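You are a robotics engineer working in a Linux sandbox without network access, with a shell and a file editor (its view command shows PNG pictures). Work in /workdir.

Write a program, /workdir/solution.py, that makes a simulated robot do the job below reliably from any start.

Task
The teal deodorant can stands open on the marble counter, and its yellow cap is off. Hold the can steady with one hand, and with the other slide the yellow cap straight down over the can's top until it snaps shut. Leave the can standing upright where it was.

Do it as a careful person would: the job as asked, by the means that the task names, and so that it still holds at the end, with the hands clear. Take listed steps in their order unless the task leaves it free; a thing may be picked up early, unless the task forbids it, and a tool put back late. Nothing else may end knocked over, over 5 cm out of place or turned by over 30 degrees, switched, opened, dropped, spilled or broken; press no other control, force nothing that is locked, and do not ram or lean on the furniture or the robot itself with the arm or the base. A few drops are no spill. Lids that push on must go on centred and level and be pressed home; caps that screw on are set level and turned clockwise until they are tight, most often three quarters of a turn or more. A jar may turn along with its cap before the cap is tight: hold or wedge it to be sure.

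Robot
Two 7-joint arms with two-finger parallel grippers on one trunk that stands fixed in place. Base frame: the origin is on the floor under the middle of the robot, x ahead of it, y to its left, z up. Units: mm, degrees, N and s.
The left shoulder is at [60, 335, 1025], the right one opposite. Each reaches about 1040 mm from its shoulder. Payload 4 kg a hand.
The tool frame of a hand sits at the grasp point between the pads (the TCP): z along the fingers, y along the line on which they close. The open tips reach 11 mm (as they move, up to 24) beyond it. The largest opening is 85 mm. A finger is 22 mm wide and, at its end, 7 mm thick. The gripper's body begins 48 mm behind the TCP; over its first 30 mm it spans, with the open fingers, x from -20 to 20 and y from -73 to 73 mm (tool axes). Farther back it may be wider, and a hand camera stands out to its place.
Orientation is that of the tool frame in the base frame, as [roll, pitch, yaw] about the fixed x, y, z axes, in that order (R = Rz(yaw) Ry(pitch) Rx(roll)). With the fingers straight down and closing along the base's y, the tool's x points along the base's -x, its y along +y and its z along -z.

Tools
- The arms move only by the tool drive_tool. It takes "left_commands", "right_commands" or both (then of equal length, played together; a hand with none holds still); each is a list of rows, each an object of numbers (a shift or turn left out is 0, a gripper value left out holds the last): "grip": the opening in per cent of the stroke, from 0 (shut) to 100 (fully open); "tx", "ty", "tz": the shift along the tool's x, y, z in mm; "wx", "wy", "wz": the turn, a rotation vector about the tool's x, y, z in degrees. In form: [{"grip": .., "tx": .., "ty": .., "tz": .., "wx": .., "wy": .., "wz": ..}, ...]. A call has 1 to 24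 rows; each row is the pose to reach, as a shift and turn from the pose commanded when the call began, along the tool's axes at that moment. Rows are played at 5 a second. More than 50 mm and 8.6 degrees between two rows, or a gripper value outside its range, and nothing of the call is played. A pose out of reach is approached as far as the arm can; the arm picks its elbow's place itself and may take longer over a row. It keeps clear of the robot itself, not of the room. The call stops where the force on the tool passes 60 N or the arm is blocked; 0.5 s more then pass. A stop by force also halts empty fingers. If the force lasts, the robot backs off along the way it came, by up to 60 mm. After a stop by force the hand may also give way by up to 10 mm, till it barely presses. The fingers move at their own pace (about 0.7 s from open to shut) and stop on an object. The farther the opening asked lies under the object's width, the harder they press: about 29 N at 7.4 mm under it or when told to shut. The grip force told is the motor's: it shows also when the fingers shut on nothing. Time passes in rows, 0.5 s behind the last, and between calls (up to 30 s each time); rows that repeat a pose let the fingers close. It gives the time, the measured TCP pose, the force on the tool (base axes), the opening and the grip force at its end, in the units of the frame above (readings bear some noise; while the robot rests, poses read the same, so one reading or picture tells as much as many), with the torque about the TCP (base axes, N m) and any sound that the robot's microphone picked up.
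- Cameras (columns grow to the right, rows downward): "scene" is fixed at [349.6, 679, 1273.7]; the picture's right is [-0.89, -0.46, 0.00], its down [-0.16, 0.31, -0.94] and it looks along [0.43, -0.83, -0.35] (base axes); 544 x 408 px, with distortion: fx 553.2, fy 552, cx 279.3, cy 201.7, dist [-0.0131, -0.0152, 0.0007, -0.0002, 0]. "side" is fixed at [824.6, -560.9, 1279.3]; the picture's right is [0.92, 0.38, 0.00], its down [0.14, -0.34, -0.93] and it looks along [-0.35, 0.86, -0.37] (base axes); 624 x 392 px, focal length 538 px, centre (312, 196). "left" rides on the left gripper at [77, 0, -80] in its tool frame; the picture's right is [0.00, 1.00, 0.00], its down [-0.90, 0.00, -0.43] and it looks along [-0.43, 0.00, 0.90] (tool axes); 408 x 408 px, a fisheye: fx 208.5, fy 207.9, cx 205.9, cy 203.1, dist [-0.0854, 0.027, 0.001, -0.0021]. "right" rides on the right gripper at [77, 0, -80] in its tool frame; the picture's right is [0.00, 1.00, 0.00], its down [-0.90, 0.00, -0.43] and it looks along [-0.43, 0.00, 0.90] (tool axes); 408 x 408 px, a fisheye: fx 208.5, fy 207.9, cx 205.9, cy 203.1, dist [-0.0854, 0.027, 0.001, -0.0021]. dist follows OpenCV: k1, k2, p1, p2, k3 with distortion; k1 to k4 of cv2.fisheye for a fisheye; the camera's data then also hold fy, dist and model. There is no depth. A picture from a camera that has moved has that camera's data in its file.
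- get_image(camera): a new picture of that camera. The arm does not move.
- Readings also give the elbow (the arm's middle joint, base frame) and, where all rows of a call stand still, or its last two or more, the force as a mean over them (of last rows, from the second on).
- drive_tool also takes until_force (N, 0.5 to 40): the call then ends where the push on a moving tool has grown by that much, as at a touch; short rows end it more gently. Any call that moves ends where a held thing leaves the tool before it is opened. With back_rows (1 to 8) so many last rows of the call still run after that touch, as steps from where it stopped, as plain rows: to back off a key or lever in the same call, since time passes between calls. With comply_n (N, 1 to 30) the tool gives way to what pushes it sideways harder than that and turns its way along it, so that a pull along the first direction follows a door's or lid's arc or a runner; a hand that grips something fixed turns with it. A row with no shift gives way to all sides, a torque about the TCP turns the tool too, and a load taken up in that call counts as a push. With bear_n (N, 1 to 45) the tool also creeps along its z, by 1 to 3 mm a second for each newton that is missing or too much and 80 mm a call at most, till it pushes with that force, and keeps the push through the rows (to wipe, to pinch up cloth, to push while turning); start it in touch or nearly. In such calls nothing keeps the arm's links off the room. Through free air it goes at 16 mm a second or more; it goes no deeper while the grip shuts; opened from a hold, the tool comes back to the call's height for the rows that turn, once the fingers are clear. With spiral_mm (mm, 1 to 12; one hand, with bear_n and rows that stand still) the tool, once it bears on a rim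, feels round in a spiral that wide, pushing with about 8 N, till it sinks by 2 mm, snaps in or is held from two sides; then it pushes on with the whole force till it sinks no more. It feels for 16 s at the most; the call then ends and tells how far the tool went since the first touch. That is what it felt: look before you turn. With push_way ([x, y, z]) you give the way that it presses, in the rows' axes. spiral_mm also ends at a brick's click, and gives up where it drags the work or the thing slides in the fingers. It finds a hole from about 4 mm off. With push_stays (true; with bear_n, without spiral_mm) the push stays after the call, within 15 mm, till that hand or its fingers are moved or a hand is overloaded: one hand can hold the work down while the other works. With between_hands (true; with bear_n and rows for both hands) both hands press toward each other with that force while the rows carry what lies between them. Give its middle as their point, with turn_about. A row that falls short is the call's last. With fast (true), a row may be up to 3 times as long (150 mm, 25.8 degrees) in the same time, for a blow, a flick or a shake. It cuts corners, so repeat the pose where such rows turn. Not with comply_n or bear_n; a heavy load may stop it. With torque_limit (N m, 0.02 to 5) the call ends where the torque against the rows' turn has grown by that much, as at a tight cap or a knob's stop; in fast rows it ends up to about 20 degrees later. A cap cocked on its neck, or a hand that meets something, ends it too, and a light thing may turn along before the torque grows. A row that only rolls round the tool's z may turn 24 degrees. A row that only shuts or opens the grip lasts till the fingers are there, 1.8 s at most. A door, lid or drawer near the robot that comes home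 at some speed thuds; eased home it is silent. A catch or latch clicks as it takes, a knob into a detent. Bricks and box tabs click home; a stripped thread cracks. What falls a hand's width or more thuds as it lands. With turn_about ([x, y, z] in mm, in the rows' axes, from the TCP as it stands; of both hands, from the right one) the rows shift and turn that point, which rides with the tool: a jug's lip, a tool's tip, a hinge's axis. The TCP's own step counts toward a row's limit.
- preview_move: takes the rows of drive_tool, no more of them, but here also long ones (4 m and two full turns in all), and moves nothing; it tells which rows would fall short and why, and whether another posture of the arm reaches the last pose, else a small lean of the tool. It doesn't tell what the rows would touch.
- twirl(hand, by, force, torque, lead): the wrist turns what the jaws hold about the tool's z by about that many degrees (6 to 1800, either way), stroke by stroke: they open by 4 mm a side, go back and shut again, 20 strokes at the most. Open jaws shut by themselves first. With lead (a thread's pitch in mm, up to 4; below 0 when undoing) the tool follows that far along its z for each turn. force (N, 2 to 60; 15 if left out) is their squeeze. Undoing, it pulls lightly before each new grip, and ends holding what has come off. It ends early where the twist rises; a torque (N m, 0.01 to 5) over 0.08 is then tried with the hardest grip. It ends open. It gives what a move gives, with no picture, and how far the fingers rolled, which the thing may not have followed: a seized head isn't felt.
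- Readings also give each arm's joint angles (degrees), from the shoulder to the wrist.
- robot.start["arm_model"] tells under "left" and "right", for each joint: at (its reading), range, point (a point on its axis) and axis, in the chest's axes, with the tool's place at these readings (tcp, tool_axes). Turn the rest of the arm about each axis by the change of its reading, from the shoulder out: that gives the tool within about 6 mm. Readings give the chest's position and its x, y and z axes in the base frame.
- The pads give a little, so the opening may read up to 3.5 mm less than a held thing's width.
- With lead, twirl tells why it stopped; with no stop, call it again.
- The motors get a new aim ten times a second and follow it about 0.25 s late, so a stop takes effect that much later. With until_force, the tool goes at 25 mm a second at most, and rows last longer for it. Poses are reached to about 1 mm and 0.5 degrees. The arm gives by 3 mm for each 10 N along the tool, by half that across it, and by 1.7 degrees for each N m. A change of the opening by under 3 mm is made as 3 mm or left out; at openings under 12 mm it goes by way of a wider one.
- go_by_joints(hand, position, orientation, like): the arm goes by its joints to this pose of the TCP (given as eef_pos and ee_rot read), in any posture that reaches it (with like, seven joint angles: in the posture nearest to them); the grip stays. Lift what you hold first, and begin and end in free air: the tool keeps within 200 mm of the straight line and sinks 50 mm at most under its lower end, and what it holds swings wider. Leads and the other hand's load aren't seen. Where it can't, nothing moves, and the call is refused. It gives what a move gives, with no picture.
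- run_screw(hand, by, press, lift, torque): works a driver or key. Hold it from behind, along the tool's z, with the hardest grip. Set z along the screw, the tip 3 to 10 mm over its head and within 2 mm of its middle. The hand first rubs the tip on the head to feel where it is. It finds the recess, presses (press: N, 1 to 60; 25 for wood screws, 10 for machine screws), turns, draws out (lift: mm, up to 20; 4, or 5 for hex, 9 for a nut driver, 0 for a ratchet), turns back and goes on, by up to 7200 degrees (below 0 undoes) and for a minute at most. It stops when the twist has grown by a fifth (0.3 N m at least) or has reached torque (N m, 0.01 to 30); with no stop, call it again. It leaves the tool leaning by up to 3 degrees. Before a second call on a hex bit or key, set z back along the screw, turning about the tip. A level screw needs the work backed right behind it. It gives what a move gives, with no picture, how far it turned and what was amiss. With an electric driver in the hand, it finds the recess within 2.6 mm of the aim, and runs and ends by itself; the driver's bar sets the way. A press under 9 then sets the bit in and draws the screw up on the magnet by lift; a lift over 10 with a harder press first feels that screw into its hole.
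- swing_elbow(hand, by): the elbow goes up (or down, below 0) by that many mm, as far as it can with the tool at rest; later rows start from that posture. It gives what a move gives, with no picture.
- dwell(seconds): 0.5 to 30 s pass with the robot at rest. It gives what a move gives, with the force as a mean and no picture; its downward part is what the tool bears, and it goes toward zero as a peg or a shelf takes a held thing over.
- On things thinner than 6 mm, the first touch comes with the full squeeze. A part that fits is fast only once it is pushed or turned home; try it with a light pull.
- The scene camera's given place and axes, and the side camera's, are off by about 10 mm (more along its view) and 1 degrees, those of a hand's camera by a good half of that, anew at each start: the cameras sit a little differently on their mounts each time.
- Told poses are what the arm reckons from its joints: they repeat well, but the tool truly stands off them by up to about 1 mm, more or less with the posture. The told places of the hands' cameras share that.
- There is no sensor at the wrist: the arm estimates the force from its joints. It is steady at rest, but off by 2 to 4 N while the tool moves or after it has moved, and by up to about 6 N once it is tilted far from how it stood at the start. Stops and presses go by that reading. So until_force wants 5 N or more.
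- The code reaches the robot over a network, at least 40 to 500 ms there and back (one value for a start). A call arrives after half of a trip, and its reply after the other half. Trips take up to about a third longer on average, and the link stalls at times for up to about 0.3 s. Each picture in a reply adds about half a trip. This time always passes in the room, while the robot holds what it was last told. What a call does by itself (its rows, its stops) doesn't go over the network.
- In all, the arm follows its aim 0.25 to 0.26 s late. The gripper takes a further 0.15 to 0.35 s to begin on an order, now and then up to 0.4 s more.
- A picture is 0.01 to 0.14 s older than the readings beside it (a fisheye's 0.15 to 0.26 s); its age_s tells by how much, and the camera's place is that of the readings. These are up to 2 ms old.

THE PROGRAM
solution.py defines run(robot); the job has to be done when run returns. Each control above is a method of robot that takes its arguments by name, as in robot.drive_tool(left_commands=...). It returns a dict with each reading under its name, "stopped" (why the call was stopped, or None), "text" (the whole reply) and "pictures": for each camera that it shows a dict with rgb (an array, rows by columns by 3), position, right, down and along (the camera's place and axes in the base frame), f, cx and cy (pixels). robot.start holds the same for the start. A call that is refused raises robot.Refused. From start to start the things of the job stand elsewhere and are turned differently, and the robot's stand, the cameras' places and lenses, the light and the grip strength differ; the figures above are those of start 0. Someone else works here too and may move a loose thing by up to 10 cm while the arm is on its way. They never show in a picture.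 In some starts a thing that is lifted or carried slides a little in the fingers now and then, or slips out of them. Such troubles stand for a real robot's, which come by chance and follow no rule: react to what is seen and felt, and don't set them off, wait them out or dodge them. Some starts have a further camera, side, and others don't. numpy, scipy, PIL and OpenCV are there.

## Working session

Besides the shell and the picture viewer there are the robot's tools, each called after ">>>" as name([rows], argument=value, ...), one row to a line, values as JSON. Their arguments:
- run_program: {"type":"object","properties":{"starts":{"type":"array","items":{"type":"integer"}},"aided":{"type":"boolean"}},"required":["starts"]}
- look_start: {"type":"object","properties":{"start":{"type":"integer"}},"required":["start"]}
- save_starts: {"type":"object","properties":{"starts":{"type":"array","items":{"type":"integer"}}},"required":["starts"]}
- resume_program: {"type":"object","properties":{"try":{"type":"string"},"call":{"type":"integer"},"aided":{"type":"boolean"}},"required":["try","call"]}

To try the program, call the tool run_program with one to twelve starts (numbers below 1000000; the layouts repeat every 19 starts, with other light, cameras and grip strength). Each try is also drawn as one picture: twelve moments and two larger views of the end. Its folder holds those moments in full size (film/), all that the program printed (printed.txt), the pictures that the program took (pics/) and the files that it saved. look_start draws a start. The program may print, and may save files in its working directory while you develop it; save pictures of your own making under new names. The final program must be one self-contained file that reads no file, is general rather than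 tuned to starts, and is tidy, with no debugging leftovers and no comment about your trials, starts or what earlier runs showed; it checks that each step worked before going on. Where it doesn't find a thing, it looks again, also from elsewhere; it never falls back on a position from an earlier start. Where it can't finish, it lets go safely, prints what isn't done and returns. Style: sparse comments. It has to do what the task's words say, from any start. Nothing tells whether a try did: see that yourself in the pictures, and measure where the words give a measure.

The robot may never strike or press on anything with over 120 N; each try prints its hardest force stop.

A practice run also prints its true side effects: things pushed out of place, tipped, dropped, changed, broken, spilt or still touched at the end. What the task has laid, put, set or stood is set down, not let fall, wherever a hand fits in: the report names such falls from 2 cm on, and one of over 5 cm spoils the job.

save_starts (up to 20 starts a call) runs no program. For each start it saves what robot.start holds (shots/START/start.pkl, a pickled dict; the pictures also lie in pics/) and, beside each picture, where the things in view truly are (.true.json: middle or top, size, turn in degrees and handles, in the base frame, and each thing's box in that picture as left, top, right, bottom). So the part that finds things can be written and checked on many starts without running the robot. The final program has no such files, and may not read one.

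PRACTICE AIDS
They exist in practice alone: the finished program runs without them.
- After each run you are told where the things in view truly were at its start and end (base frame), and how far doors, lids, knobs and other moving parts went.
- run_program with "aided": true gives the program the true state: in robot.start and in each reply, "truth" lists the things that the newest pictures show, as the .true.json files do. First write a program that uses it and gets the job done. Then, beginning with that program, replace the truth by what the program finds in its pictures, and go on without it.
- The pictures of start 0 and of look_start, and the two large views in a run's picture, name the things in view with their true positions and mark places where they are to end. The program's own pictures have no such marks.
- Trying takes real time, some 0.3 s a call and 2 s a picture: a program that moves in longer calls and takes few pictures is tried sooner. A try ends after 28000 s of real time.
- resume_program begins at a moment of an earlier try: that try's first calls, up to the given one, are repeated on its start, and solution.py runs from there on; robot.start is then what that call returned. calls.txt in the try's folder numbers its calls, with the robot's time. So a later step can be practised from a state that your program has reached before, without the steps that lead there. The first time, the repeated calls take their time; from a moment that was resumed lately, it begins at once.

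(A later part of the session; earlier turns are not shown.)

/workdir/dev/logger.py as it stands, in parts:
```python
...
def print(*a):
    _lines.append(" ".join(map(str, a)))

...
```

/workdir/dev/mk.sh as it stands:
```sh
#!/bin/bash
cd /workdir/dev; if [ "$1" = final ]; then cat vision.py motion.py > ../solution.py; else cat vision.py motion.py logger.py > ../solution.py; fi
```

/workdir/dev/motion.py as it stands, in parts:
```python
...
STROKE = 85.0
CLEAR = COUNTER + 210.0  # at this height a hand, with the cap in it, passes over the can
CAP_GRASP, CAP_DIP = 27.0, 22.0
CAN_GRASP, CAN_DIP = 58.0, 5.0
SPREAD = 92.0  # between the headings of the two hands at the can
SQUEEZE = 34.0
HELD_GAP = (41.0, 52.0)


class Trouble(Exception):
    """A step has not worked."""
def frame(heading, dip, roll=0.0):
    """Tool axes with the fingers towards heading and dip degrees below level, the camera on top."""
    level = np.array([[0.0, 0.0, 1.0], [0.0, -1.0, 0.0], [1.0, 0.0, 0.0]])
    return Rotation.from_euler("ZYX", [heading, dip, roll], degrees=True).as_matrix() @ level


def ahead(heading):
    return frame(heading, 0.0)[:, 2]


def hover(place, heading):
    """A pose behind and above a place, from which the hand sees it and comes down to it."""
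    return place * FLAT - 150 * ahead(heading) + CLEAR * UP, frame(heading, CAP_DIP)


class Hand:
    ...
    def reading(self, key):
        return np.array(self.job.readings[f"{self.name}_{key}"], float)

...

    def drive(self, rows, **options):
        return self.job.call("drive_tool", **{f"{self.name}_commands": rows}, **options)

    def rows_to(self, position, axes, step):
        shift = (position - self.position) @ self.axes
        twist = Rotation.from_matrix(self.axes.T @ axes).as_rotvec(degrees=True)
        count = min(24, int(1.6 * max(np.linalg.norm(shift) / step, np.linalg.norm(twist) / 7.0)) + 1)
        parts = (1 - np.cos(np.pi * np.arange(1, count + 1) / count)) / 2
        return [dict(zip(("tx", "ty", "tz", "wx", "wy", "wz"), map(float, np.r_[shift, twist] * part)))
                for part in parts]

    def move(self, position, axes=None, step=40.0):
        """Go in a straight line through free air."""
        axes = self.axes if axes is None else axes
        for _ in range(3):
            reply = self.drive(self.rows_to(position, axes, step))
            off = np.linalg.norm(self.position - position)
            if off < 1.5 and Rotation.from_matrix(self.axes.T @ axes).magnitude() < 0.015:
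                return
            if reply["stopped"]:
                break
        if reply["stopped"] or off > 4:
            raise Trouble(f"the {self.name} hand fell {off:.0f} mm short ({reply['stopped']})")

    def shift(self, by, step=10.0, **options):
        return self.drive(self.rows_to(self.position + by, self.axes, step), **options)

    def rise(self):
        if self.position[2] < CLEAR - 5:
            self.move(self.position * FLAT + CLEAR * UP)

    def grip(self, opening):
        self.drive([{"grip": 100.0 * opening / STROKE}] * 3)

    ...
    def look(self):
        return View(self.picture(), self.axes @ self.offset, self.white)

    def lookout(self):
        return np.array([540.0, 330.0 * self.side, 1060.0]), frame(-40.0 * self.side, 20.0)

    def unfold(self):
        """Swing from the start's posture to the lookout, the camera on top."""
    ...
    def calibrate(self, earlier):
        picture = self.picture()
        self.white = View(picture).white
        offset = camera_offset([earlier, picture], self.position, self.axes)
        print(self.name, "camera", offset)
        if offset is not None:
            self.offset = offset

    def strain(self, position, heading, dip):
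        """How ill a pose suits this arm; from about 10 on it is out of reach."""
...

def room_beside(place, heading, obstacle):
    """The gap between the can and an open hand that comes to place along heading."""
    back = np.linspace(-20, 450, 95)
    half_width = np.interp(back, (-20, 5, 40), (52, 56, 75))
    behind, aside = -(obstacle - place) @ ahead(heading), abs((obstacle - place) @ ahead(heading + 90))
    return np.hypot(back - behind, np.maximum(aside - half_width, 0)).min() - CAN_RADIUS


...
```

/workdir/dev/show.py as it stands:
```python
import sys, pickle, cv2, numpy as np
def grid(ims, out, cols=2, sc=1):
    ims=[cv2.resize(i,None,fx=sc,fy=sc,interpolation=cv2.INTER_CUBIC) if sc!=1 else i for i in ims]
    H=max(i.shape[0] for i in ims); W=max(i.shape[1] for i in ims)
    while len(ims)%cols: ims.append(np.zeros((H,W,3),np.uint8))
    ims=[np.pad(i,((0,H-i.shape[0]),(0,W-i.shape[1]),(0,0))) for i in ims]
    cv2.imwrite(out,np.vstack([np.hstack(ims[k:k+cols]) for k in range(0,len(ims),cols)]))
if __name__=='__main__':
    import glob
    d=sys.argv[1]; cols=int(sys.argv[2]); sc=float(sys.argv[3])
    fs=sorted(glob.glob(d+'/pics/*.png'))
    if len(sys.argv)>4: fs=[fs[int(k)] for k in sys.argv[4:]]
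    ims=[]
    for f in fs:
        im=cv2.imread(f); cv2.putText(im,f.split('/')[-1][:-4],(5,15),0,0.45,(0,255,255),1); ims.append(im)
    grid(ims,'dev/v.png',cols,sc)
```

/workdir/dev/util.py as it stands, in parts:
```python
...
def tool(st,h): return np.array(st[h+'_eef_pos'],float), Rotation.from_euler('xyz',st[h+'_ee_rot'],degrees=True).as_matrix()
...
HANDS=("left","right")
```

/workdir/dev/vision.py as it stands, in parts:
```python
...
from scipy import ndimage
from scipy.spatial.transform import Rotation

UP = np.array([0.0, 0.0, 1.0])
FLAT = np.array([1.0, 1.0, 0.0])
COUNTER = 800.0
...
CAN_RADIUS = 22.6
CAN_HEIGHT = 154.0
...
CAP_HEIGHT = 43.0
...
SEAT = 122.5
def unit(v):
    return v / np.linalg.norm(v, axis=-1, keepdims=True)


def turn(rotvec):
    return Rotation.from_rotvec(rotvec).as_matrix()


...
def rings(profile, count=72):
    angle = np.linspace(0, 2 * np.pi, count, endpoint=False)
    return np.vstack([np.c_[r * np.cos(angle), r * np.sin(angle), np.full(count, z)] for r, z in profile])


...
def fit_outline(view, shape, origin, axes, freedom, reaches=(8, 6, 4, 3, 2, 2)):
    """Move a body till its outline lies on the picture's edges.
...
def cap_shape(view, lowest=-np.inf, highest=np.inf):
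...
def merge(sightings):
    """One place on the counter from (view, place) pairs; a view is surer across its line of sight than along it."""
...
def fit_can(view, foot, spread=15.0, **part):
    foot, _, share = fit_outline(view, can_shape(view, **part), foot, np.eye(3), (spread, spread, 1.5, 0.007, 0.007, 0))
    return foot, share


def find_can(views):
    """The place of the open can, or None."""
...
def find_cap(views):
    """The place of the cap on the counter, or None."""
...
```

```bash
cd /workdir/dev; cat > tr.py <<'E'
import sys,pickle,numpy as np
from util import *
np.set_printoptions(precision=1,suppress=True,linewidth=200)
for run in sys.argv[1:]:
    log=pickle.load(open(f'/workdir/runs/{run}/log.pkl','rb')); st=None; last=None; print('==',run)
    for i,d in enumerate(log):
        if 'left_eef_pos' in d: st=d
        T={t['name']:t for t in d.get('truth',[])}
        if d['call']=='get_image' and 'lid' in T:
            c=np.array(T['lid']['centre'])
            h=min(HANDS,key=lambda h:np.linalg.norm(tool(st,h)[0]-c)); p,R=tool(st,h)
            if np.linalg.norm(p-c)<40 and d['args']['camera']==h:
                f=R[:,2]*(1,1,0); f/=np.linalg.norm(f); l=np.cross([0,0,1],f)
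                print(i,d['tag'][-32:],h,c,'fwd,left,up',np.array([(c-p)@f,(c-p)@l,(c-p)[2]]),'can',T.get('deodorant can',{}).get('centre'),{k:v for k,v in T['lid'].items() if k not in('name','centre','box','size')})
E
python3 tr.py 009_start11 009_start13 009_start3; grep -v '#' ../runs/009_start11/notes.txt | head -14
```

```text
== 009_start11
21 take_cap>look right [ 710. -130.  821.] fwd,left,up [ 0.1  0.8 -5.5] can [602.0, 23.0, 877.0] {'yaw': -90.0, 'tilt': 0, 'foot_top_z': [800.0, 843.0]}
23 take_cap>look right [ 711. -131.  822.] fwd,left,up [ 1.1 -0.6 -5. ] can [602.0, 23.0, 877.0] {'yaw': -89.0, 'tilt': 0, 'foot_top_z': [800.0, 843.0]}
25 take_cap>look right [ 711. -131. 1005.] fwd,left,up [ 0.7 -0.3 -5. ] can [602.0, 23.0, 877.0] {'yaw': -89.0, 'tilt': 0, 'foot_top_z': [983.0, 1027.0]}
30 hold_can>observe>look right [ 497.  -88. 1003.] fwd,left,up [-5.8 -0.3 -6.4] can [602.0, 23.0, 877.0] {'yaw': -53.0, 'tilt': 0, 'foot_top_z': [982.0, 1025.0]}
33 hold_can>close_in>observe>look right [ 497.  -88. 1003.] fwd,left,up [-5.8 -0.2 -6.5] can [602.0, 23.0, 877.0] {'yaw': -53.0, 'tilt': 0, 'foot_top_z': [982.0, 1025.0]}
37 hold_can>close_in>observe>look right [ 497.  -88. 1003.] fwd,left,up [-5.8 -0.3 -6.4] can [602.0, 23.0, 877.0] {'yaw': -53.0, 'tilt': 0, 'foot_top_z': [982.0, 1025.0]}
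42 hold_can>look right [ 497.  -88. 1003.] fwd,left,up [-5.8 -0.3 -6.5] can [602.0, 23.0, 877.0] {'yaw': -53.0, 'tilt': 0, 'foot_top_z': [982.0, 1025.0]}
44 put_cap_on>sight_cap>look right [598.  17. 991.] fwd,left,up [-6.7 -0.3 -6.7] can [602.0, 23.0, 877.0] {'yaw': -53.0, 'tilt': 0, 'foot_top_z': [970.0, 1013.0]}
47 put_cap_on>sight_cap>look right [604.  21. 980.] fwd,left,up [-6.4 -0.5 -5. ] can [602.0, 23.0, 877.0] {'yaw': -53.0, 'tilt': 2, 'foot_top_z': [957.0, 1002.0]}
== 009_start13
21 take_cap>look right [710. -30. 821.] fwd,left,up [-3.8  4.3 -6.5] can [595.0, 301.0, 877.0] {'yaw': -90.0, 'tilt': 0, 'foot_top_z': [800.0, 843.0]}
23 take_cap>look right [711. -31. 821.] fwd,left,up [-3.1  2.9 -6.7] can [595.0, 301.0, 877.0] {'yaw': -90.0, 'tilt': 0, 'foot_top_z': [800.0, 843.0]}
25 take_cap>look right [ 709.  -31. 1004.] fwd,left,up [-3.9  3.2 -6.3] can [595.0, 301.0, 877.0] {'yaw': -93.0, 'tilt': 0, 'foot_top_z': [982.0, 1025.0]}
29 hold_can>observe>look right [ 523.  167. 1002.] fwd,left,up [-3.4  3.2 -6.6] can [595.0, 301.0, 877.0] {'yaw': -55.0, 'tilt': 1, 'foot_top_z': [980.0, 1024.0]}
32 hold_can>close_in>observe>look right [ 523.  167. 1002.] fwd,left,up [-3.4  3.3 -6.7] can [595.0, 301.0, 877.0] {'yaw': -55.0, 'tilt': 1, 'foot_top_z': [980.0, 1024.0]}
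35 hold_can>close_in>observe>look right [ 523.  167. 1002.] fwd,left,up [-3.3  3.4 -6.7] can [595.0, 301.0, 877.0] {'yaw': -55.0, 'tilt': 1, 'foot_top_z': [981.0, 1024.0]}
40 hold_can>look right [ 523.  167. 1002.] fwd,left,up [-3.4  3.3 -6.7] can [595.0, 301.0, 877.0] {'yaw': -55.0, 'tilt': 1, 'foot_top_z': [981.0, 1024.0]}
42 put_cap_on>sight_cap>look right [592. 299. 991.] fwd,left,up [-3.2  4.7 -6.3] can [595.0, 301.0, 877.0] {'yaw': -55.0, 'tilt': 0, 'foot_top_z': [969.0, 1012.0]}
45 put_cap_on>sight_cap>look right [595. 301. 976.] fwd,left,up [-4.2  4.2 -6.8] can [595.0, 301.0, 877.0] {'yaw': -55.0, 'tilt': 1, 'foot_top_z': [954.0, 998.0]}
== 009_start3
21 take_cap>look right [810. -80. 821.] fwd,left,up [-1.9  0.8 -6. ] can [799.0, 169.0, 877.0] {'yaw': -90.0, 'tilt': 0, 'foot_top_z': [800.0, 843.0]}
23 take_cap>look right [811. -81. 822.] fwd,left,up [-1.2 -0.5 -5.6] can [799.0, 169.0, 877.0] {'yaw': -90.0, 'tilt': 0, 'foot_top_z': [800.0, 843.0]}
25 take_cap>look right [ 811.  -80. 1004.] fwd,left,up [-1.  -0.1 -5.4] can [799.0, 169.0, 877.0] {'yaw': -90.0, 'tilt': 0, 'foot_top_z': [982.0, 1025.0]}
29 hold_can>observe>look right [ 709.   51. 1004.] fwd,left,up [-1.2 -0.2 -5.9] can [799.0, 169.0, 877.0] {'yaw': -59.0, 'tilt': 0, 'foot_top_z': [982.0, 1025.0]}
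32 hold_can>close_in>observe>look right [ 709.   51. 1004.] fwd,left,up [-1.2 -0.4 -5.8] can [799.0, 169.0, 877.0] {'yaw': -59.0, 'tilt': 0, 'foot_top_z': [982.0, 1025.0]}
35 hold_can>close_in>observe>look right [ 708.   51. 1004.] fwd,left,up [-1.9  0.4 -5.8] can [799.0, 169.0, 877.0] {'yaw': -59.0, 'tilt': 0, 'foot_top_z': [982.0, 1025.0]}
40 hold_can>look right [ 708.   51. 1004.] fwd,left,up [-2.   0.2 -5.9] can [799.0, 169.0, 877.0] {'yaw': -59.0, 'tilt': 0, 'foot_top_z': [982.0, 1025.0]}
42 put_cap_on>sight_cap>look right [799. 167. 991.] fwd,left,up [-1.3 -0.4 -6.6] can [799.0, 169.0, 877.0] {'yaw': -59.0, 'tilt': 1, 'foot_top_z': [970.0, 1013.0]}
45 put_cap_on>sight_cap>look right [801. 167. 977.] fwd,left,up [-1.7  0.5 -5.8] can [799.0, 169.0, 877.0] {'yaw': -59.0, 'tilt': 1, 'foot_top_z': [955.0, 999.0]}
left camera [-1.8  1.1  6.7]
right camera [ 1.5 -2.3  3.1]
can [603.9  24.4 800. ] cap [ 711.5 -129.8  800. ]
pick right 15 0.0
can [601.1  28.8 800. ] cap [ 710.6 -130.5  800. ]
can [600.6  28.7 800. ] cap [ 710.6 -129.8  800. ]
can [600.7  29.  800. ] cap [ 710.5 -130.9  800. ]
meet 48 -44.0 0.2
can [603.1  23.4 800. ] cap [ 710.5 -130.9  800. ]
can [602.8  21.9 800. ] cap [ 710.5 -130.9  800. ]
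can [602.5  22.2 800. ] cap [ 710.5 -130.9  800. ]
held left [602.7  20.4 800.4] 0.57
held right [604.3  24.4 800.5] 0.73
rim [ -4.9  -3.9 169.5] [-1.2 -1.6 57.3] 0.76 gap 44.9
```

```bash
cd /workdir/dev; cp motion.py motion_v1.py; python3 - <<'E'
s=open('vision.py').read()
s+='''

def fit_loose_cap(view, rim, axes, tilt, **part):
    """The cap's pose near a guess, free to slide and to tip in the plane of its axes' x and z."""
    fits = [fit_outline(view, cap_shape(view, **part), rim + axes @ guess, axes, (8, 2, 8, 0.01, tilt, 0),
                        (16, 12, 8, 6, 4, 3, 2)) for guess in ((0, 0, 0), (7, 0, 0), (-7, 0, 0), (0, 0, 7), (0, 0, -7))]
    return max(fits, key=lambda fit: fit[2])
'''
open('vision.py','w').write(s)
s=open('motion.py').read()
a=s.index("def room_beside")
s=s[:a]
s=s.replace('''    def move(self, position, axes=None, step=40.0):
        """Go in a straight line through free air."""
        axes = self.axes if axes is None else axes
        for _ in range(3):
            reply = self.drive(self.rows_to(position, axes, step))
''','''    def go(self, position, axes, step):
        return self.drive(self.rows_to(position, axes, step))

    def move(self, position, axes=None, step=40.0):
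        """Go in a straight line through free air."""
        axes = self.axes if axes is None else axes
        for _ in range(3):
            reply = self.go(position, axes, step)
''').replace('''    def shift(self, by, step=10.0, **options):
        return self.drive(self.rows_to(self.position + by, self.axes, step), **options)

''','').replace('''    def lookout(self):
        return np.array([540.0, 330.0 * self.side, 1060.0]), frame(-40.0 * self.side, 20.0)
''','''    def lookout(self, number=0):
        x, y, z, heading, dip = LOOKOUTS[number]
        return np.array([x, y * self.side, z]), frame(heading * self.side, dip)
''').replace('''HELD_GAP = (41.0, 52.0)
''','''HELD_GAP = (40.0, 52.0)
LOOKOUTS = ((540.0, 330.0, 1060.0, -40.0, 20.0), (600.0, 190.0, 1110.0, -12.0, 38.0), (620.0, 400.0, 1090.0, -20.0, 32.0))
''').replace('''    def drive(self, rows, **options):
        return self.job.call("drive_tool", **{f"{self.name}_commands": rows}, **options)
''','''    def drive(self, rows):
        return self.job.call("drive_tool", **{f"{self.name}_commands": rows})
''')
s+='''def footprint(place, heading, half_width=75.0):
    """The outline from above of a hand that has come to place along heading."""
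    back = np.r_[-20:60:10, 60:450:25]
    side = np.interp(back, (-20, 5, 40), (half_width - 23, half_width - 19, half_width))
    return (place - np.r_[back, back][:, None] * ahead(heading) + np.r_[side, -side][:, None] * ahead(heading + 90))[:, :2]


def plan_pick(hand, cap, obstacles):
    """The cost and the heading of the best way for this hand to take the cap, clear of these points."""
    def cost(heading):
        prints = footprint(cap, heading)
        room = -20.0 if cv2.pointPolygonTest(cv2.convexHull(np.float32(prints)), np.float32(obstacles[0]), False) > 0 \\
            else cdist(prints, obstacles).min()
        return hand.strain(cap + CAP_GRASP * UP, heading, CAP_DIP) + (max(36 - room, 0) / 13) ** 3
    return min((cost(heading), heading) for heading in range(-85, 86, 5))


def plan_meeting(capper, holder, can):
    """The cost and the two headings of the best way for the hands to meet at the can."""
    headings = [(-capper.side * angle, capper.side * (SPREAD - angle)) for angle in range(0, 91, 3)]
    return min((capper.strain(can * FLAT + CLEAR * UP, over, CAP_DIP)
                + holder.strain(can + CAN_GRASP * UP, beside, CAN_DIP), over, beside) for over, beside in headings)


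# ---------------------------------------------------------------- the job

class Job:
    def __init__(self, robot):
        self.robot, self.readings = robot, robot.start
        self.hands = self.holder, self.capper = Hand(self, "left"), Hand(self, "right")
        self.can = self.cap = None
        self.over = self.beside = self.pick = 0.0  # headings: capper at the can, holder at the can, capper at the cap
        self.held = False
        self.carried = None  # the cap's rim and axes in the capper's tool frame
        self.seated = self.snapped = False

    def call(self, control, **arguments):
        self.readings = getattr(self.robot, control)(**arguments)
        self.snapped |= any(line.startswith("heard") and "snap" in line for line in self.readings["text"].splitlines())
        return self.readings

    # looking

    def search(self):
        self.can = self.cap = None
        for number in range(len(LOOKOUTS)):
            for hand in self.hands:
                hand.move(*hand.lookout(number))
            views = [hand.look() for hand in self.hands]
            can, cap = find_can(views), find_cap(views)
            print("search", can, cap)
            self.can, self.cap = self.can if can is None else can, self.cap if cap is None else cap
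            if self.can is not None and self.cap is not None:
                return
        raise Trouble("the can isn't in sight" if self.can is None else "the cap isn't in sight")

    def unmoved(self, wanted):
        """Look with both hands; tells whether the things that stand free are still where they were."""
        views = [hand.look() for hand in self.hands]
        same = True
        for name, find, free in (("can", find_can, not self.held), ("cap", find_cap, not self.carried)):
            place = find(views) if free else None
            print(name, place)
            if place is not None:
                same &= np.linalg.norm(place - getattr(self, name)) < 15
                setattr(self, name, place)
            elif name == wanted:
                raise Trouble(f"the {name} has gone out of sight")
        return same

    # taking hold

    def obstacles(self, beside=None):
        can = np.vstack([self.can, self.can + rings([(CAN_RADIUS, 0.0)], 16)])[:, :2]
        return can if beside is None else np.vstack([can, footprint(self.can, beside, 62.0)])

    def choose_roles(self):
        """Settle which hand does what; tells whether the can may be held while the cap is taken."""
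        plans = []
        for capper, holder in (self.hands[::-1], self.hands):
            cost, _, beside = plan_meeting(capper, holder, self.can)
            for can_first in (True, False):
                pick = plan_pick(capper, self.cap, self.obstacles(beside if can_first else None))[0]
                plans.append((cost + pick + 0.3 * (capper.side > 0) + 1.0 * (not can_first), capper, holder, can_first))
        cost, self.capper, self.holder, can_first = min(plans, key=lambda plan: plan[0])
        print("roles", self.capper.name, can_first, round(cost, 1))
        return can_first

    def close_in(self, hand, name, height, axes):
        """Come to the thing along the fingers, looking on the way; draws back if something has been moved."""
        for back in (100.0, 50.0, 0.0):
            if not self.unmoved(name):
                hand.rise()
                return False
            hand.move(getattr(self, name) + height * UP - back * axes[:, 2], axes, 15.0 + back / 5)
        return True

    def hold_can(self):
        capper, holder = self.capper, self.holder
        for _ in range(4):
            cost, self.over, self.beside = plan_meeting(capper, holder, self.can)
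            print("meet", self.over, self.beside, round(cost, 1))
            capper.move(*hover(self.can, self.over))
            holder.move(*hover(self.can, self.beside))
            if self.close_in(holder, "can", CAN_GRASP, frame(self.beside, CAN_DIP)):
                break
        else:
            raise Trouble("the can doesn't stay in place")
        if fit_can(holder.look(), self.can, 4.0, lowest=50.0)[1] < 0.3:
            raise Trouble("the can isn't between the fingers")
        holder.grip(SQUEEZE)
        if not holder.holds:
            raise Trouble("the fingers have missed the can")
        self.held = True
        sightings = [(view, *fit_can(view, self.can, 4.0, lowest=50.0)) for view in (holder.look(), capper.look())]
        print("held", [(s[1], round(s[2], 2)) for s in sightings])
        if min(share for _, _, share in sightings) < 0.3:
            raise Trouble("the can doesn't stand upright in the fingers")
        self.can = merge([sighting[:2] for sighting in sightings])
        holder.offset = holder.offset + (self.can - sightings[0][1]) @ holder.axes

    def take_cap(self):
        capper = self.capper
        for _ in range(4):
            cost, self.pick = plan_pick(capper, self.cap, self.obstacles(self.beside if self.held else None))
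            print("pick", self.pick, round(cost, 1))
            if cost > (10 if self.held else 22):
                raise Trouble("the hand has no room to take the cap")
            capper.move(*hover(self.cap, self.pick))
            if self.close_in(capper, "cap", CAP_GRASP, frame(self.pick, CAP_DIP)):
                break
        else:
            raise Trouble("the cap doesn't stay in place")
        self.carried = (-CAP_GRASP * UP) @ capper.axes, capper.axes.T @ turn(np.radians(self.pick) * UP)
        if np.linalg.norm(self.watch_cap()) > 8:
            raise Trouble("the cap isn't between the fingers")
        capper.grip(SQUEEZE)
        self.check_cap()
        capper.rise()
        self.check_cap()

    # carrying

    def cap_pose(self):
        rim, axes = self.carried
        return self.capper.position + self.capper.axes @ rim, self.capper.axes @ axes

    def tool_for(self, rim, heading):
        """The tool's pose that has the carried cap level with its rim here."""
        axes = turn(np.radians(heading) * UP) @ self.carried[1].T
        return rim - axes @ self.carried[0], axes

    def watch_cap(self):
        """How far the carrying hand's camera sees the cap off its supposed place, in tool axes."""
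        rim, axes = self.cap_pose()
        seen, _, share = fit_loose_cap(self.capper.look(), rim, axes, 0.0, lowest=35.0)
        print("watch", (seen - rim) @ axes, round(share, 2), "gap", self.capper.reading("finger_gap"))
        if share < 0.35:
            raise Trouble("the cap isn't where the fingers should have it")
        return (seen - rim) @ self.capper.axes

    def check_cap(self):
        if not self.capper.holds:
            raise Trouble("the cap has slipped out of the fingers")
        slide = self.watch_cap() * (1, 0, 1)
        if np.linalg.norm(slide) > 3:
            self.carried = self.carried[0] + slide, self.carried[1]

    def sight_cap(self):
        """Measure the cap against the can with the holding hand's camera; gives its offset and its tilt."""
        self.check_cap()
        view = self.holder.look()
        rim, axes, share = fit_loose_cap(view, *self.cap_pose(), 0.15, highest=16.0)
        print("rim", rim - self.can, axes[:, 2] * 57.3, round(share, 2))
        if share < 0.35:
            raise Trouble("the cap's rim isn't in sight over the can")
        in_tool = (rim - self.capper.position) @ self.capper.axes * (1, 0.5, 1)  # the pads centre the cap
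        self.carried = in_tool, self.capper.axes.T @ axes
        rim, axes = self.cap_pose()
        return rim - self.can, np.degrees(np.arccos(min(axes[2, 2], 1.0)))

    def lower_cap(self):
        capper = self.capper
        capper.move(*self.tool_for(self.can + (CAN_HEIGHT + 30) * UP, self.over), 30.0)
        self.check_cap()
        for height in (CAN_HEIGHT + 14, CAN_HEIGHT + 2, SEAT + 22, SEAT + 12, SEAT + 4):
            for _ in range(3):
                capper.go(*self.tool_for(self.can + height * UP, self.over), 6.0)
                off, tilt = self.sight_cap()
                if np.linalg.norm(off[:2]) < 2.5 and abs(off[2] - height) < 3 and tilt < 3.5:
                    break
            else:
                raise Trouble("the cap doesn't go straight over the can")
        self.seated = True

    # pressing

    def press(self, limit, travel):
        """Push straight down in small steps till the snap, the force limit or the end of the travel."""
        capper = self.capper
        start, idle, told = capper.position[2], capper.reading("contact_force")[2], 0.0
        while not self.snapped and told < travel + 2 * limit:
            capper.go(capper.position - 3 * UP, capper.axes, 5.0)
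            told += 3
            force = capper.reading("contact_force")[2] - idle
            print("press", told, round(start - capper.position[2], 1), round(force, 1), self.snapped)
            if force > limit or start - capper.position[2] > travel:
                break
        capper.go(capper.position + (told - (start - capper.position[2])) * UP, capper.axes, 5.0)

    def press_from_above(self):
        """Press the cap's top with the shut fingertips."""
        capper = self.capper
        axes = frame(self.over, CAP_DIP)
        above = self.can + (SEAT + CAP_HEIGHT + 10) * UP - axes @ (-11.0, 0.0, 22.0)
        capper.move(*hover(self.can, self.over))
        capper.grip(0.0)
        capper.move(above * FLAT + CLEAR * UP, axes)
        capper.move(above, axes, 10.0)
        self.press(38.0, 18.0)
        capper.move(above * FLAT + CLEAR * UP, axes)
        capper.move(*hover(self.can, self.over))
        capper.grip(STROKE)

    # letting go

    def back_off(self, hand, opening):
        if hand.reading("finger_gap") < opening - 5:
            hand.grip(opening)
        if hand.position[2] < CLEAR - 20 and np.linalg.norm((hand.position - self.can)[:2]) < 40:
            hand.move(hand.position - 100 * unit(hand.axes[:, 2] * FLAT), step=25.0)
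        hand.rise()
        if hand.reading("finger_gap") < STROKE - 5:
            hand.grip(STROKE)

    def release_cap(self):
        capper = self.capper
        if self.carried and capper.holds and not self.seated:
            capper.rise()
            capper.move(*self.tool_for(self.cap + (CAN_HEIGHT + 30) * UP, self.pick))
            position, axes = self.tool_for(self.cap + UP, self.pick)
            capper.move(np.maximum(position, (-np.inf, -np.inf, COUNTER + CAP_GRASP - 3)), axes, 20.0)
        self.carried = None
        self.back_off(capper, 68.0)

    def let_go(self):
        self.release_cap()
        self.back_off(self.holder, STROKE)
        self.held = False

    def looks_shut(self):
        for hand, heading in ((self.capper, self.over), (self.holder, self.beside)):
            hand.move(*hover(self.can, heading))
        fits = [fit_outline(view, cap_shape(view), self.can + SEAT * UP, np.eye(3), (4, 4, 4, 0.05, 0.05, 0))
                for view in (self.capper.look(), self.holder.look())]
        print("end", [(rim - self.can, axes[:, 2] * 57.3, round(share, 2)) for rim, axes, share in fits])
        return any(share > 0.6 and np.linalg.norm(rim - self.can - SEAT * UP) < 7 and axes[2, 2] > 0.99
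                   for rim, axes, share in fits)

    def attempt(self):
        self.seated = self.snapped = False
        self.search()
        for step in (self.hold_can, self.take_cap)[::1 if self.choose_roles() else -1]:
            step()
        self.lower_cap()
        self.press(24.0, 11.0)
        self.release_cap()
        if not self.snapped:
            self.press_from_above()
        self.let_go()
        if not self.looks_shut():
            raise Trouble("the cap doesn't sit on the can")

    def work(self):
        for hand in self.hands:
            hand.unfold()
        for hand in self.hands:
            hand.calibrate(self.robot.start["pictures"][hand.name])
        for _ in range(4):
            try:
                self.attempt()
                return "Done: the cap has snapped shut." if self.snapped else "Not sure: the cap is on, but no snap was heard."
            except Trouble as trouble:
                print(f"Starting over: {trouble}.")
                if self.can is not None:
                    self.let_go()
        return "Not done: the cap isn't on the can."


def run(robot):
    print(Job(robot).work())
'''
open('motion.py','w').write(s)
s=open('vision.py').read().replace("from scipy.spatial.transform","from scipy.spatial.distance import cdist\nfrom scipy.spatial.transform")
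open('vision.py','w').write(s)
E
./mk.sh; cat > t8.py <<'E'
import sys,time; sys.path.insert(0,'/workdir')
from solution import *
import solution
from builtins import print
solution.print=print
class Rb: start={}
for s,can,cap in ((0,(733,214),(710,-80)),(1,(671,-112),(760,-80)),(2,(802,63),(810,-80)),(4,(707,40),(810,-80)),(5,(668,32),(760,-80)),(7,(733,41),(710,-80)),(10,(873,79),(810,-30)),(11,(602,23),(710,-130)),(12,(833,-86),(760,-30)),(13,(595,301),(710,-30)),(16,(843,264),(760,-80))):
    j=Job(Rb); j.can=np.r_[can,800.];j.cap=np.r_[cap,800.]
    t=time.time(); print(s,end=' '); f=j.choose_roles(); c,o,b=plan_meeting(j.capper,j.holder,j.can)
    print('    ',o,b,plan_pick(j.capper,j.cap,j.obstacles(b if f else None)),round(time.time()-t,2))
E
python3 t8.py
```

```text
0 roles right True 0.4
     54 -38.0 (np.float64(0.0008070816437386239), 20) 0.04
1 roles left True 6.7
     -51 41.0 (np.float64(6.11014149107204), -75) 0.04
2 roles right True 0.4
     51 -41.0 (np.float64(0.0005972811221787325), 20) 0.04
4 roles right True 0.3
     48 -44.0 (np.float64(0.0005972811221787325), 20) 0.04
5 roles right True 0.3
     48 -44.0 (np.float64(0.020319403570545964), 25) 0.04
7 roles right True 0.4
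     48 -44.0 (np.float64(0.07551250100304772), 35) 0.04
10 roles right True 0.6
     42 -50.0 (np.float64(0.0018146521925236343), 20) 0.04
11 roles right True 0.2
     48 -44.0 (np.float64(0.0024910625484269133), 20) 0.04
12 roles right False 1.7
     42 -50.0 (np.float64(0.2909482088436224), 0) 0.04
13 roles right True 0.9
     63 -29.0 (np.float64(7.553098200879874e-06), 25) 0.04
16 roles left False 7.6
     -45 47.0 (np.float64(0.00017523661042021307), -30) 0.04
```

>>> run_program(starts=[19,20,22,23,24,25,26,27,29,31,33,34], aided=true)

```text
start 19: the program ran to its end; ended at 185 s after 120 calls; force stops 0; side effects: none; picture: runs/010_start19/film.png
truly, at the start (base frame, mm): deodorant can middle [733.0, 214.0, 877.0], turned -165.0 degrees
truly, at the end (base frame, mm): deodorant can middle [734.0, 215.0, 877.0], turned -164.0 degrees; lid middle [734.0, 215.0, 944.0], turned -49.0 degrees; rust remover trigger middle [883.0, -49.0, 1025.0], turned to -0.0 degrees (shut 0.0, open 20.0); rust remover middle [875.0, -85.0, 935.0], turned -102.0 degrees; surface cleaner trigger middle [911.0, -185.0, 1025.0], turned to -0.0 degrees (shut 0.0, open 20.0); surface cleaner middle [900.0, -220.0, 935.0], turned -108.0 degrees
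truly, parts that move: glass cleaner trigger turns from 0 (shut) to 20 (open) degrees: -0 at the start, -0 to -0 on the way, -0 at the end; basin downlight switch turns from -5 (shut) to 5 (open) degrees: 5 at the start, 5 to 5 on the way, 5 at the end; surface cleaner trigger turns from 0 (shut) to 20 (open) degrees: -0 at the start, -0 to -0 on the way, -0 at the end; rust remover trigger turns from 0 (shut) to 20 (open) degrees: -0 at the start, -0 to -0 on the way, -0 at the end; room lights switch turns from -5 (shut) to 5 (open) degrees: 5 at the start, 5 to 5 on the way, 5 at the end; left towel ring turns from 0 (shut) to 90 (open) degrees: 0 at the start, 0 to 0 on the way, 0 at the end; top drawer unit drawer slides from 0 (shut) to 333 (open) mm: 0 at the start, 0 to 0 on the way, 0 at the end; second drawer unit drawer slides from 0 (shut) to 333 (open) mm: 0 at the start, 0 to 0 on the way, 0 at the end
Done: the cap has snapped shut.

start 20: the program ran to its end; ended at 95 s after 79 calls; force stops 0; side effects: none; picture: runs/010_start20/film.png
truly, at the start (base frame, mm): deodorant can middle [671.0, -112.0, 877.0], turned 54.0 degrees
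truly, at the end (base frame, mm): deodorant can middle [671.0, -113.0, 877.0], turned 54.0 degrees; lid middle [671.0, -113.0, 944.0], turned -63.0 degrees; rust remover trigger middle [933.0, -49.0, 1025.0], turned to -0.0 degrees (shut 0.0, open 20.0); rust remover middle [925.0, -85.0, 935.0], turned -102.0 degrees; surface cleaner trigger middle [961.0, -185.0, 1025.0], turned to -0.0 degrees (shut 0.0, open 20.0); surface cleaner middle [950.0, -220.0, 935.0], turned -108.0 degrees; top drawer unit drawer middle [782.0, -263.0, 657.0], slid to 0.0 (shut 0.0, open 333.0); glass cleaner trigger middle [969.0, -329.0, 1025.0], turned to -0.0 degrees (shut 0.0, open 20.0); glass cleaner middle [950.0, -360.0, 935.0], turned -122.0 degrees
truly, parts that move: glass cleaner trigger turns from 0 (shut) to 20 (open) degrees: -0 at the start, -0 to -0 on the way, -0 at the end; basin downlight switch turns from -5 (shut) to 5 (open) degrees: 5 at the start, 5 to 5 on the way, 5 at the end; room lights switch turns from -5 (shut) to 5 (open) degrees: 5 at the start, 5 to 5 on the way, 5 at the end; surface cleaner trigger turns from 0 (shut) to 20 (open) degrees: -0 at the start, -0 to -0 on the way, -0 at the end; rust remover trigger turns from 0 (shut) to 20 (open) degrees: -0 at the start, -0 to -0 on the way, -0 at the end; top drawer unit drawer slides from 0 (shut) to 333 (open) mm: 0 at the start, 0 to 0 on the way, 0 at the end; second drawer unit drawer slides from 0 (shut) to 333 (open) mm: 0 at the start, 0 to 0 on the way, 0 at the end
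Done: the cap has snapped shut.

start 22: the program ran to its end; ended at 98 s after 80 calls; force stops 0; side effects: none; picture: runs/010_start22/film.png
truly, at the start (base frame, mm): deodorant can middle [799.0, 169.0, 877.0], turned -11.0 degrees
truly, at the end (base frame, mm): deodorant can middle [800.0, 169.0, 877.0], turned -11.0 degrees; lid middle [800.0, 169.0, 944.0], turned -59.0 degrees; rust remover trigger middle [983.0, -49.0, 1025.0], turned to -0.0 degrees (shut 0.0, open 20.0); rust remover middle [975.0, -85.0, 935.0], turned -102.0 degrees; surface cleaner trigger middle [1011.0, -185.0, 1025.0], turned to -0.0 degrees (shut 0.0, open 20.0); surface cleaner middle [1000.0, -220.0, 935.0], turned -108.0 degrees
truly, parts that move: glass cleaner trigger turns from 0 (shut) to 20 (open) degrees: -0 at the start, -0 to -0 on the way, -0 at the end; surface cleaner trigger turns from 0 (shut) to 20 (open) degrees: -0 at the start, -0 to -0 on the way, -0 at the end; rust remover trigger turns from 0 (shut) to 20 (open) degrees: -0 at the start, -0 to -0 on the way, -0 at the end; top drawer unit drawer slides from 0 (shut) to 333 (open) mm: 0 at the start, 0 to 0 on the way, 0 at the end; second drawer unit drawer slides from 0 (shut) to 333 (open) mm: 0 at the start, 0 to 0 on the way, 0 at the end
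Done: the cap has snapped shut.

start 23: the program ran to its end; ended at 87 s after 79 calls; force stops 0; side effects: none; picture: runs/010_start23/film.png
truly, at the start (base frame, mm): deodorant can middle [707.0, 40.0, 877.0], turned -67.0 degrees
truly, at the end (base frame, mm): deodorant can middle [708.0, 40.0, 877.0], turned -67.0 degrees; lid middle [708.0, 40.0, 944.0], turned -62.0 degrees; rust remover trigger middle [983.0, -49.0, 1025.0], turned to -0.0 degrees (shut 0.0, open 20.0); rust remover middle [975.0, -85.0, 935.0], turned -102.0 degrees; surface cleaner trigger middle [1011.0, -185.0, 1025.0], turned to -0.0 degrees (shut 0.0, open 20.0); surface cleaner middle [1000.0, -220.0, 935.0], turned -108.0 degrees
truly, parts that move: room lights switch turns from -5 (shut) to 5 (open) degrees: 5 at the start, 5 to 5 on the way, 5 at the end; basin downlight switch turns from -5 (shut) to 5 (open) degrees: 5 at the start, 5 to 5 on the way, 5 at the end; glass cleaner trigger turns from 0 (shut) to 20 (open) degrees: -0 at the start, -0 to -0 on the way, -0 at the end; surface cleaner trigger turns from 0 (shut) to 20 (open) degrees: -0 at the start, -0 to -0 on the way, -0 at the end; rust remover trigger turns from 0 (shut) to 20 (open) degrees: -0 at the start, -0 to -0 on the way, -0 at the end; top drawer unit drawer slides from 0 (shut) to 333 (open) mm: 0 at the start, 0 to 0 on the way, 0 at the end; second drawer unit drawer slides from 0 (shut) to 333 (open) mm: 0 at the start, 0 to 0 on the way, 0 at the end
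Done: the cap has snapped shut.

start 24: the program ran to its end; ended at 98 s after 79 calls; force stops 0; side effects: none; picture: runs/010_start24/film.png
truly, at the start (base frame, mm): deodorant can middle [668.0, 32.0, 877.0], turned 4.0 degrees
truly, at the end (base frame, mm): deodorant can middle [668.0, 32.0, 877.0], turned 4.0 degrees; lid middle [668.0, 32.0, 944.0], turned -67.0 degrees; rust remover trigger middle [933.0, -49.0, 1025.0], turned to -0.0 degrees (shut 0.0, open 20.0); rust remover middle [925.0, -85.0, 935.0], turned -102.0 degrees; surface cleaner trigger middle [961.0, -185.0, 1025.0], turned to -0.0 degrees (shut 0.0, open 20.0); surface cleaner middle [950.0, -220.0, 935.0], turned -108.0 degrees
truly, parts that move: basin downlight switch turns from -5 (shut) to 5 (open) degrees: 5 at the start, 5 to 5 on the way, 5 at the end; room lights switch turns from -5 (shut) to 5 (open) degrees: 5 at the start, 5 to 5 on the way, 5 at the end; glass cleaner trigger turns from 0 (shut) to 20 (open) degrees: -0 at the start, -0 to -0 on the way, -0 at the end; surface cleaner trigger turns from 0 (shut) to 20 (open) degrees: -0 at the start, -0 to -0 on the way, -0 at the end; rust remover trigger turns from 0 (shut) to 20 (open) degrees: -0 at the start, -0 to -0 on the way, -0 at the end; top drawer unit drawer slides from 0 (shut) to 333 (open) mm: 0 at the start, 0 to 0 on the way, 0 at the end
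Done: the cap has snapped shut.

start 25: the program ran to its end; ended at 96 s after 83 calls; force stops 0; side effects: none; picture: runs/010_start25/film.png
truly, at the start (base frame, mm): deodorant can middle [794.0, 57.0, 877.0], turned 140.0 degrees
truly, at the end (base frame, mm): deodorant can middle [795.0, 58.0, 877.0], turned 140.0 degrees; lid middle [795.0, 58.0, 944.0], turned -56.0 degrees; rust remover trigger middle [933.0, -99.0, 1025.0], turned to -0.0 degrees (shut 0.0, open 20.0); rust remover middle [925.0, -135.0, 935.0], turned -102.0 degrees; surface cleaner trigger middle [961.0, -235.0, 1025.0], turned to -0.0 degrees (shut 0.0, open 20.0); surface cleaner middle [950.0, -270.0, 935.0], turned -108.0 degrees; glass cleaner trigger middle [969.0, -379.0, 1025.0], turned to -0.0 degrees (shut 0.0, open 20.0); sponge middle [1070.0, -180.0, 816.0]; top drawer unit drawer middle [782.0, -313.0, 657.0], slid to 0.0 (shut 0.0, open 333.0)
truly, parts that move: glass cleaner trigger turns from 0 (shut) to 20 (open) degrees: -0 at the start, -0 to -0 on the way, -0 at the end; surface cleaner trigger turns from 0 (shut) to 20 (open) degrees: -0 at the start, -0 to -0 on the way, -0 at the end; rust remover trigger turns from 0 (shut) to 20 (open) degrees: -0 at the start, -0 to -0 on the way, -0 at the end; top drawer unit drawer slides from 0 (shut) to 333 (open) mm: 0 at the start, 0 to 0 on the way, 0 at the end; second drawer unit drawer slides from 0 (shut) to 333 (open) mm: 0 at the start, 0 to 0 on the way, 0 at the end
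Done: the cap has snapped shut.

start 26: the program ran to its end; ended at 99 s after 79 calls; force stops 0; side effects: none; picture: runs/010_start26/film.png
truly, at the start (base frame, mm): deodorant can middle [733.0, 41.0, 877.0], turned -141.0 degrees
truly, at the end (base frame, mm): deodorant can middle [734.0, 42.0, 877.0], turned -141.0 degrees; lid middle [734.0, 42.0, 944.0], turned -73.0 degrees; rust remover trigger middle [883.0, -49.0, 1025.0], turned to -0.0 degrees (shut 0.0, open 20.0); rust remover middle [875.0, -85.0, 935.0], turned -102.0 degrees; surface cleaner trigger middle [911.0, -185.0, 1025.0], turned to -0.0 degrees (shut 0.0, open 20.0); surface cleaner middle [900.0, -220.0, 935.0], turned -108.0 degrees; glass cleaner trigger middle [919.0, -329.0, 1025.0], turned to -0.0 degrees (shut 0.0, open 20.0); glass cleaner middle [900.0, -360.0, 935.0], turned -122.0 degrees; top drawer unit drawer middle [732.0, -263.0, 657.0], slid to 0.0 (shut 0.0, open 333.0); sponge middle [1020.0, -130.0, 816.0]
truly, parts that move: glass cleaner trigger turns from 0 (shut) to 20 (open) degrees: -0 at the start, -0 to -0 on the way, -0 at the end; basin downlight switch turns from -5 (shut) to 5 (open) degrees: 5 at the start, 5 to 5 on the way, 5 at the end; room lights switch turns from -5 (shut) to 5 (open) degrees: 5 at the start, 5 to 5 on the way, 5 at the end; surface cleaner trigger turns from 0 (shut) to 20 (open) degrees: -0 at the start, -0 to -0 on the way, -0 at the end; rust remover trigger turns from 0 (shut) to 20 (open) degrees: -0 at the start, -0 to -0 on the way, -0 at the end; top drawer unit drawer slides from 0 (shut) to 333 (open) mm: 0 at the start, 0 to 0 on the way, 0 at the end; second drawer unit drawer slides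 from 0 (shut) to 333 (open) mm: 0 at the start, 0 to 0 on the way, 0 at the end
Done: the cap has snapped shut.

start 27: the program ran to its end; ended at 92 s after 79 calls; force stops 0; side effects: none; picture: runs/010_start27/film.png
truly, at the start (base frame, mm): deodorant can middle [688.0, 46.0, 877.0], turned 51.0 degrees
truly, at the end (base frame, mm): deodorant can middle [689.0, 46.0, 877.0], turned 51.0 degrees; lid middle [689.0, 46.0, 944.0], turned -56.0 degrees; rust remover trigger middle [933.0, -99.0, 1025.0], turned to -0.0 degrees (shut 0.0, open 20.0); rust remover middle [925.0, -135.0, 935.0], turned -102.0 degrees; surface cleaner trigger middle [961.0, -235.0, 1025.0], turned to -0.0 degrees (shut 0.0, open 20.0); surface cleaner middle [950.0, -270.0, 935.0], turned -108.0 degrees
truly, parts that move: glass cleaner trigger turns from 0 (shut) to 20 (open) degrees: -0 at the start, -0 to -0 on the way, -0 at the end; surface cleaner trigger turns from 0 (shut) to 20 (open) degrees: -0 at the start, -0 to -0 on the way, -0 at the end; rust remover trigger turns from 0 (shut) to 20 (open) degrees: -0 at the start, -0 to -0 on the way, -0 at the end; top drawer unit drawer slides from 0 (shut) to 333 (open) mm: 0 at the start, 0 to 0 on the way, 0 at the end; second drawer unit drawer slides from 0 (shut) to 333 (open) mm: 0 at the start, 0 to 0 on the way, 0 at the end
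Done: the cap has snapped shut.

start 29: the program ran to its end; ended at 135 s after 80 calls; force stops 0; side effects: none; picture: runs/010_start29/film.png
truly, at the start (base frame, mm): deodorant can middle [873.0, 79.0, 877.0], turned 129.0 degrees
truly, at the end (base frame, mm): deodorant can middle [874.0, 79.0, 877.0], turned 129.0 degrees; lid middle [874.0, 79.0, 944.0], turned -68.0 degrees; rust remover trigger middle [983.0, 1.0, 1025.0], turned to -0.0 degrees (shut 0.0, open 20.0); rust remover middle [975.0, -35.0, 935.0], turned -102.0 degrees; surface cleaner trigger middle [1011.0, -135.0, 1025.0], turned to -0.0 degrees (shut 0.0, open 20.0); surface cleaner middle [1000.0, -170.0, 935.0], turned -108.0 degrees; glass cleaner trigger middle [1019.0, -279.0, 1025.0], turned to -0.0 degrees (shut 0.0, open 20.0); glass cleaner middle [1000.0, -310.0, 935.0], turned -122.0 degrees; top drawer unit drawer middle [832.0, -213.0, 657.0], slid to 0.0 (shut 0.0, open 333.0); sponge middle [1120.0, -80.0, 816.0]
truly, parts that move: basin downlight switch turns from -5 (shut) to 5 (open) degrees: 5 at the start, 5 to 5 on the way, 5 at the end; room lights switch turns from -5 (shut) to 5 (open) degrees: 5 at the start, 5 to 5 on the way, 5 at the end; rust remover trigger turns from 0 (shut) to 20 (open) degrees: -0 at the start, -0 to -0 on the way, -0 at the end; surface cleaner trigger turns from 0 (shut) to 20 (open) degrees: -0 at the start, -0 to -0 on the way, -0 at the end; glass cleaner trigger turns from 0 (shut) to 20 (open) degrees: -0 at the start, -0 to -0 on the way, -0 at the end; top drawer unit drawer slides from 0 (shut) to 333 (open) mm: 0 at the start, 0 to 0 on the way, 0 at the end; second drawer unit drawer slides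 from 0 (shut) to 333 (open) mm: 0 at the start, 0 to 0 on the way, 0 at the end
Done: the cap has snapped shut.

start 31: the program ran to its end; ended at 129 s after 80 calls; force stops 0; side effects: none; picture: runs/010_start31/film.png
truly, at the start (base frame, mm): deodorant can middle [833.0, -86.0, 877.0], turned -40.0 degrees
truly, at the end (base frame, mm): deodorant can middle [834.0, -86.0, 877.0], turned -40.0 degrees; lid middle [834.0, -86.0, 944.0], turned -48.0 degrees; rust remover trigger middle [933.0, 1.0, 1025.0], turned to -0.0 degrees (shut 0.0, open 20.0); rust remover middle [925.0, -35.0, 935.0], turned -102.0 degrees; surface cleaner trigger middle [961.0, -135.0, 1025.0], turned to -0.0 degrees (shut 0.0, open 20.0); surface cleaner middle [950.0, -170.0, 935.0], turned -108.0 degrees; glass cleaner trigger middle [969.0, -279.0, 1025.0], turned to -0.0 degrees (shut 0.0, open 20.0); glass cleaner middle [950.0, -310.0, 935.0], turned -122.0 degrees; top drawer unit drawer middle [782.0, -213.0, 657.0], slid to 0.0 (shut 0.0, open 333.0); sponge middle [1070.0, -80.0, 816.0]; toothbrush middle [1090.0, -270.0, 808.0], turned -82.0 degrees
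truly, parts that move: basin downlight switch turns from -5 (shut) to 5 (open) degrees: 5 at the start, 5 to 5 on the way, 5 at the end; room lights switch turns from -5 (shut) to 5 (open) degrees: 5 at the start, 5 to 5 on the way, 5 at the end; glass cleaner trigger turns from 0 (shut) to 20 (open) degrees: -0 at the start, -0 to -0 on the way, -0 at the end; surface cleaner trigger turns from 0 (shut) to 20 (open) degrees: -0 at the start, -0 to -0 on the way, -0 at the end; rust remover trigger turns from 0 (shut) to 20 (open) degrees: -0 at the start, -0 to -0 on the way, -0 at the end; top drawer unit drawer slides from 0 (shut) to 333 (open) mm: 0 at the start, 0 to 0 on the way, 0 at the end; second drawer unit drawer slides from 0 (shut) to 333 (open) mm: 0 at the start, 0 to 0 on the way, 0 at the end
Done: the cap has snapped shut.

start 33: the program ran to its end; ended at 131 s after 86 calls; force stops 0; side effects: deodorant can/cap on the floor; picture: runs/010_start33/film.png
truly, at the start (base frame, mm): deodorant can middle [873.0, 70.0, 877.0], turned 54.0 degrees
truly, at the end (base frame, mm): deodorant can middle [873.0, 70.0, 877.0], turned 54.0 degrees; room lights switch middle [654.0, -748.0, 1200.0], turned to 5.0 degrees (shut -5.0, open 5.0); basin downlight switch middle [740.0, -748.0, 1200.0], turned to 5.0 degrees (shut -5.0, open 5.0); glass cleaner trigger middle [1019.0, -329.0, 1025.0], turned to -0.0 degrees (shut 0.0, open 20.0); glass cleaner middle [1000.0, -360.0, 935.0], turned -122.0 degrees
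truly, parts that move: room lights switch turns from -5 (shut) to 5 (open) degrees: 5 at the start, 5 to 5 on the way, 5 at the end; basin downlight switch turns from -5 (shut) to 5 (open) degrees: 5 at the start, 5 to 5 on the way, 5 at the end; surface cleaner trigger turns from 0 (shut) to 20 (open) degrees: -0 at the start, -0 to -0 on the way, -0 at the end; rust remover trigger turns from 0 (shut) to 20 (open) degrees: -0 at the start, -0 to -0 on the way, -0 at the end; glass cleaner trigger turns from 0 (shut) to 20 (open) degrees: -0 at the start, -0 to -0 on the way, -0 at the end; top drawer unit drawer slides from 0 (shut) to 333 (open) mm: 0 at the start, 0 to 0 on the way, 0 at the end
Not done: the cap isn't on the can.

start 34: the program ran to its end; ended at 111 s after 79 calls; force stops 0; side effects: none; picture: runs/010_start34/film.png
truly, at the start (base frame, mm): deodorant can middle [824.0, 162.0, 877.0], turned 97.0 degrees
truly, at the end (base frame, mm): deodorant can middle [824.0, 162.0, 877.0], turned 97.0 degrees; lid middle [824.0, 162.0, 944.0], turned -61.0 degrees; rust remover trigger middle [933.0, -49.0, 1025.0], turned to -0.0 degrees (shut 0.0, open 20.0); rust remover middle [925.0, -85.0, 935.0], turned -102.0 degrees; surface cleaner trigger middle [961.0, -185.0, 1025.0], turned to -0.0 degrees (shut 0.0, open 20.0); surface cleaner middle [950.0, -220.0, 935.0], turned -108.0 degrees; sponge middle [1070.0, -130.0, 816.0]
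truly, parts that move: glass cleaner trigger turns from 0 (shut) to 20 (open) degrees: -0 at the start, -0 to -0 on the way, -0 at the end; basin downlight switch turns from -5 (shut) to 5 (open) degrees: 5 at the start, 5 to 5 on the way, 5 at the end; room lights switch turns from -5 (shut) to 5 (open) degrees: 5 at the start, 5 to 5 on the way, 5 at the end; surface cleaner trigger turns from 0 (shut) to 20 (open) degrees: -0 at the start, -0 to -0 on the way, -0 at the end; rust remover trigger turns from 0 (shut) to 20 (open) degrees: -0 at the start, -0 to -0 on the way, -0 at the end; top drawer unit drawer slides from 0 (shut) to 333 (open) mm: 0 at the start, 0 to 0 on the way, 0 at the end; second drawer unit drawer slides from 0 (shut) to 333 (open) mm: 0 at the start, 0 to 0 on the way, 0 at the end
Done: the cap has snapped shut.
```

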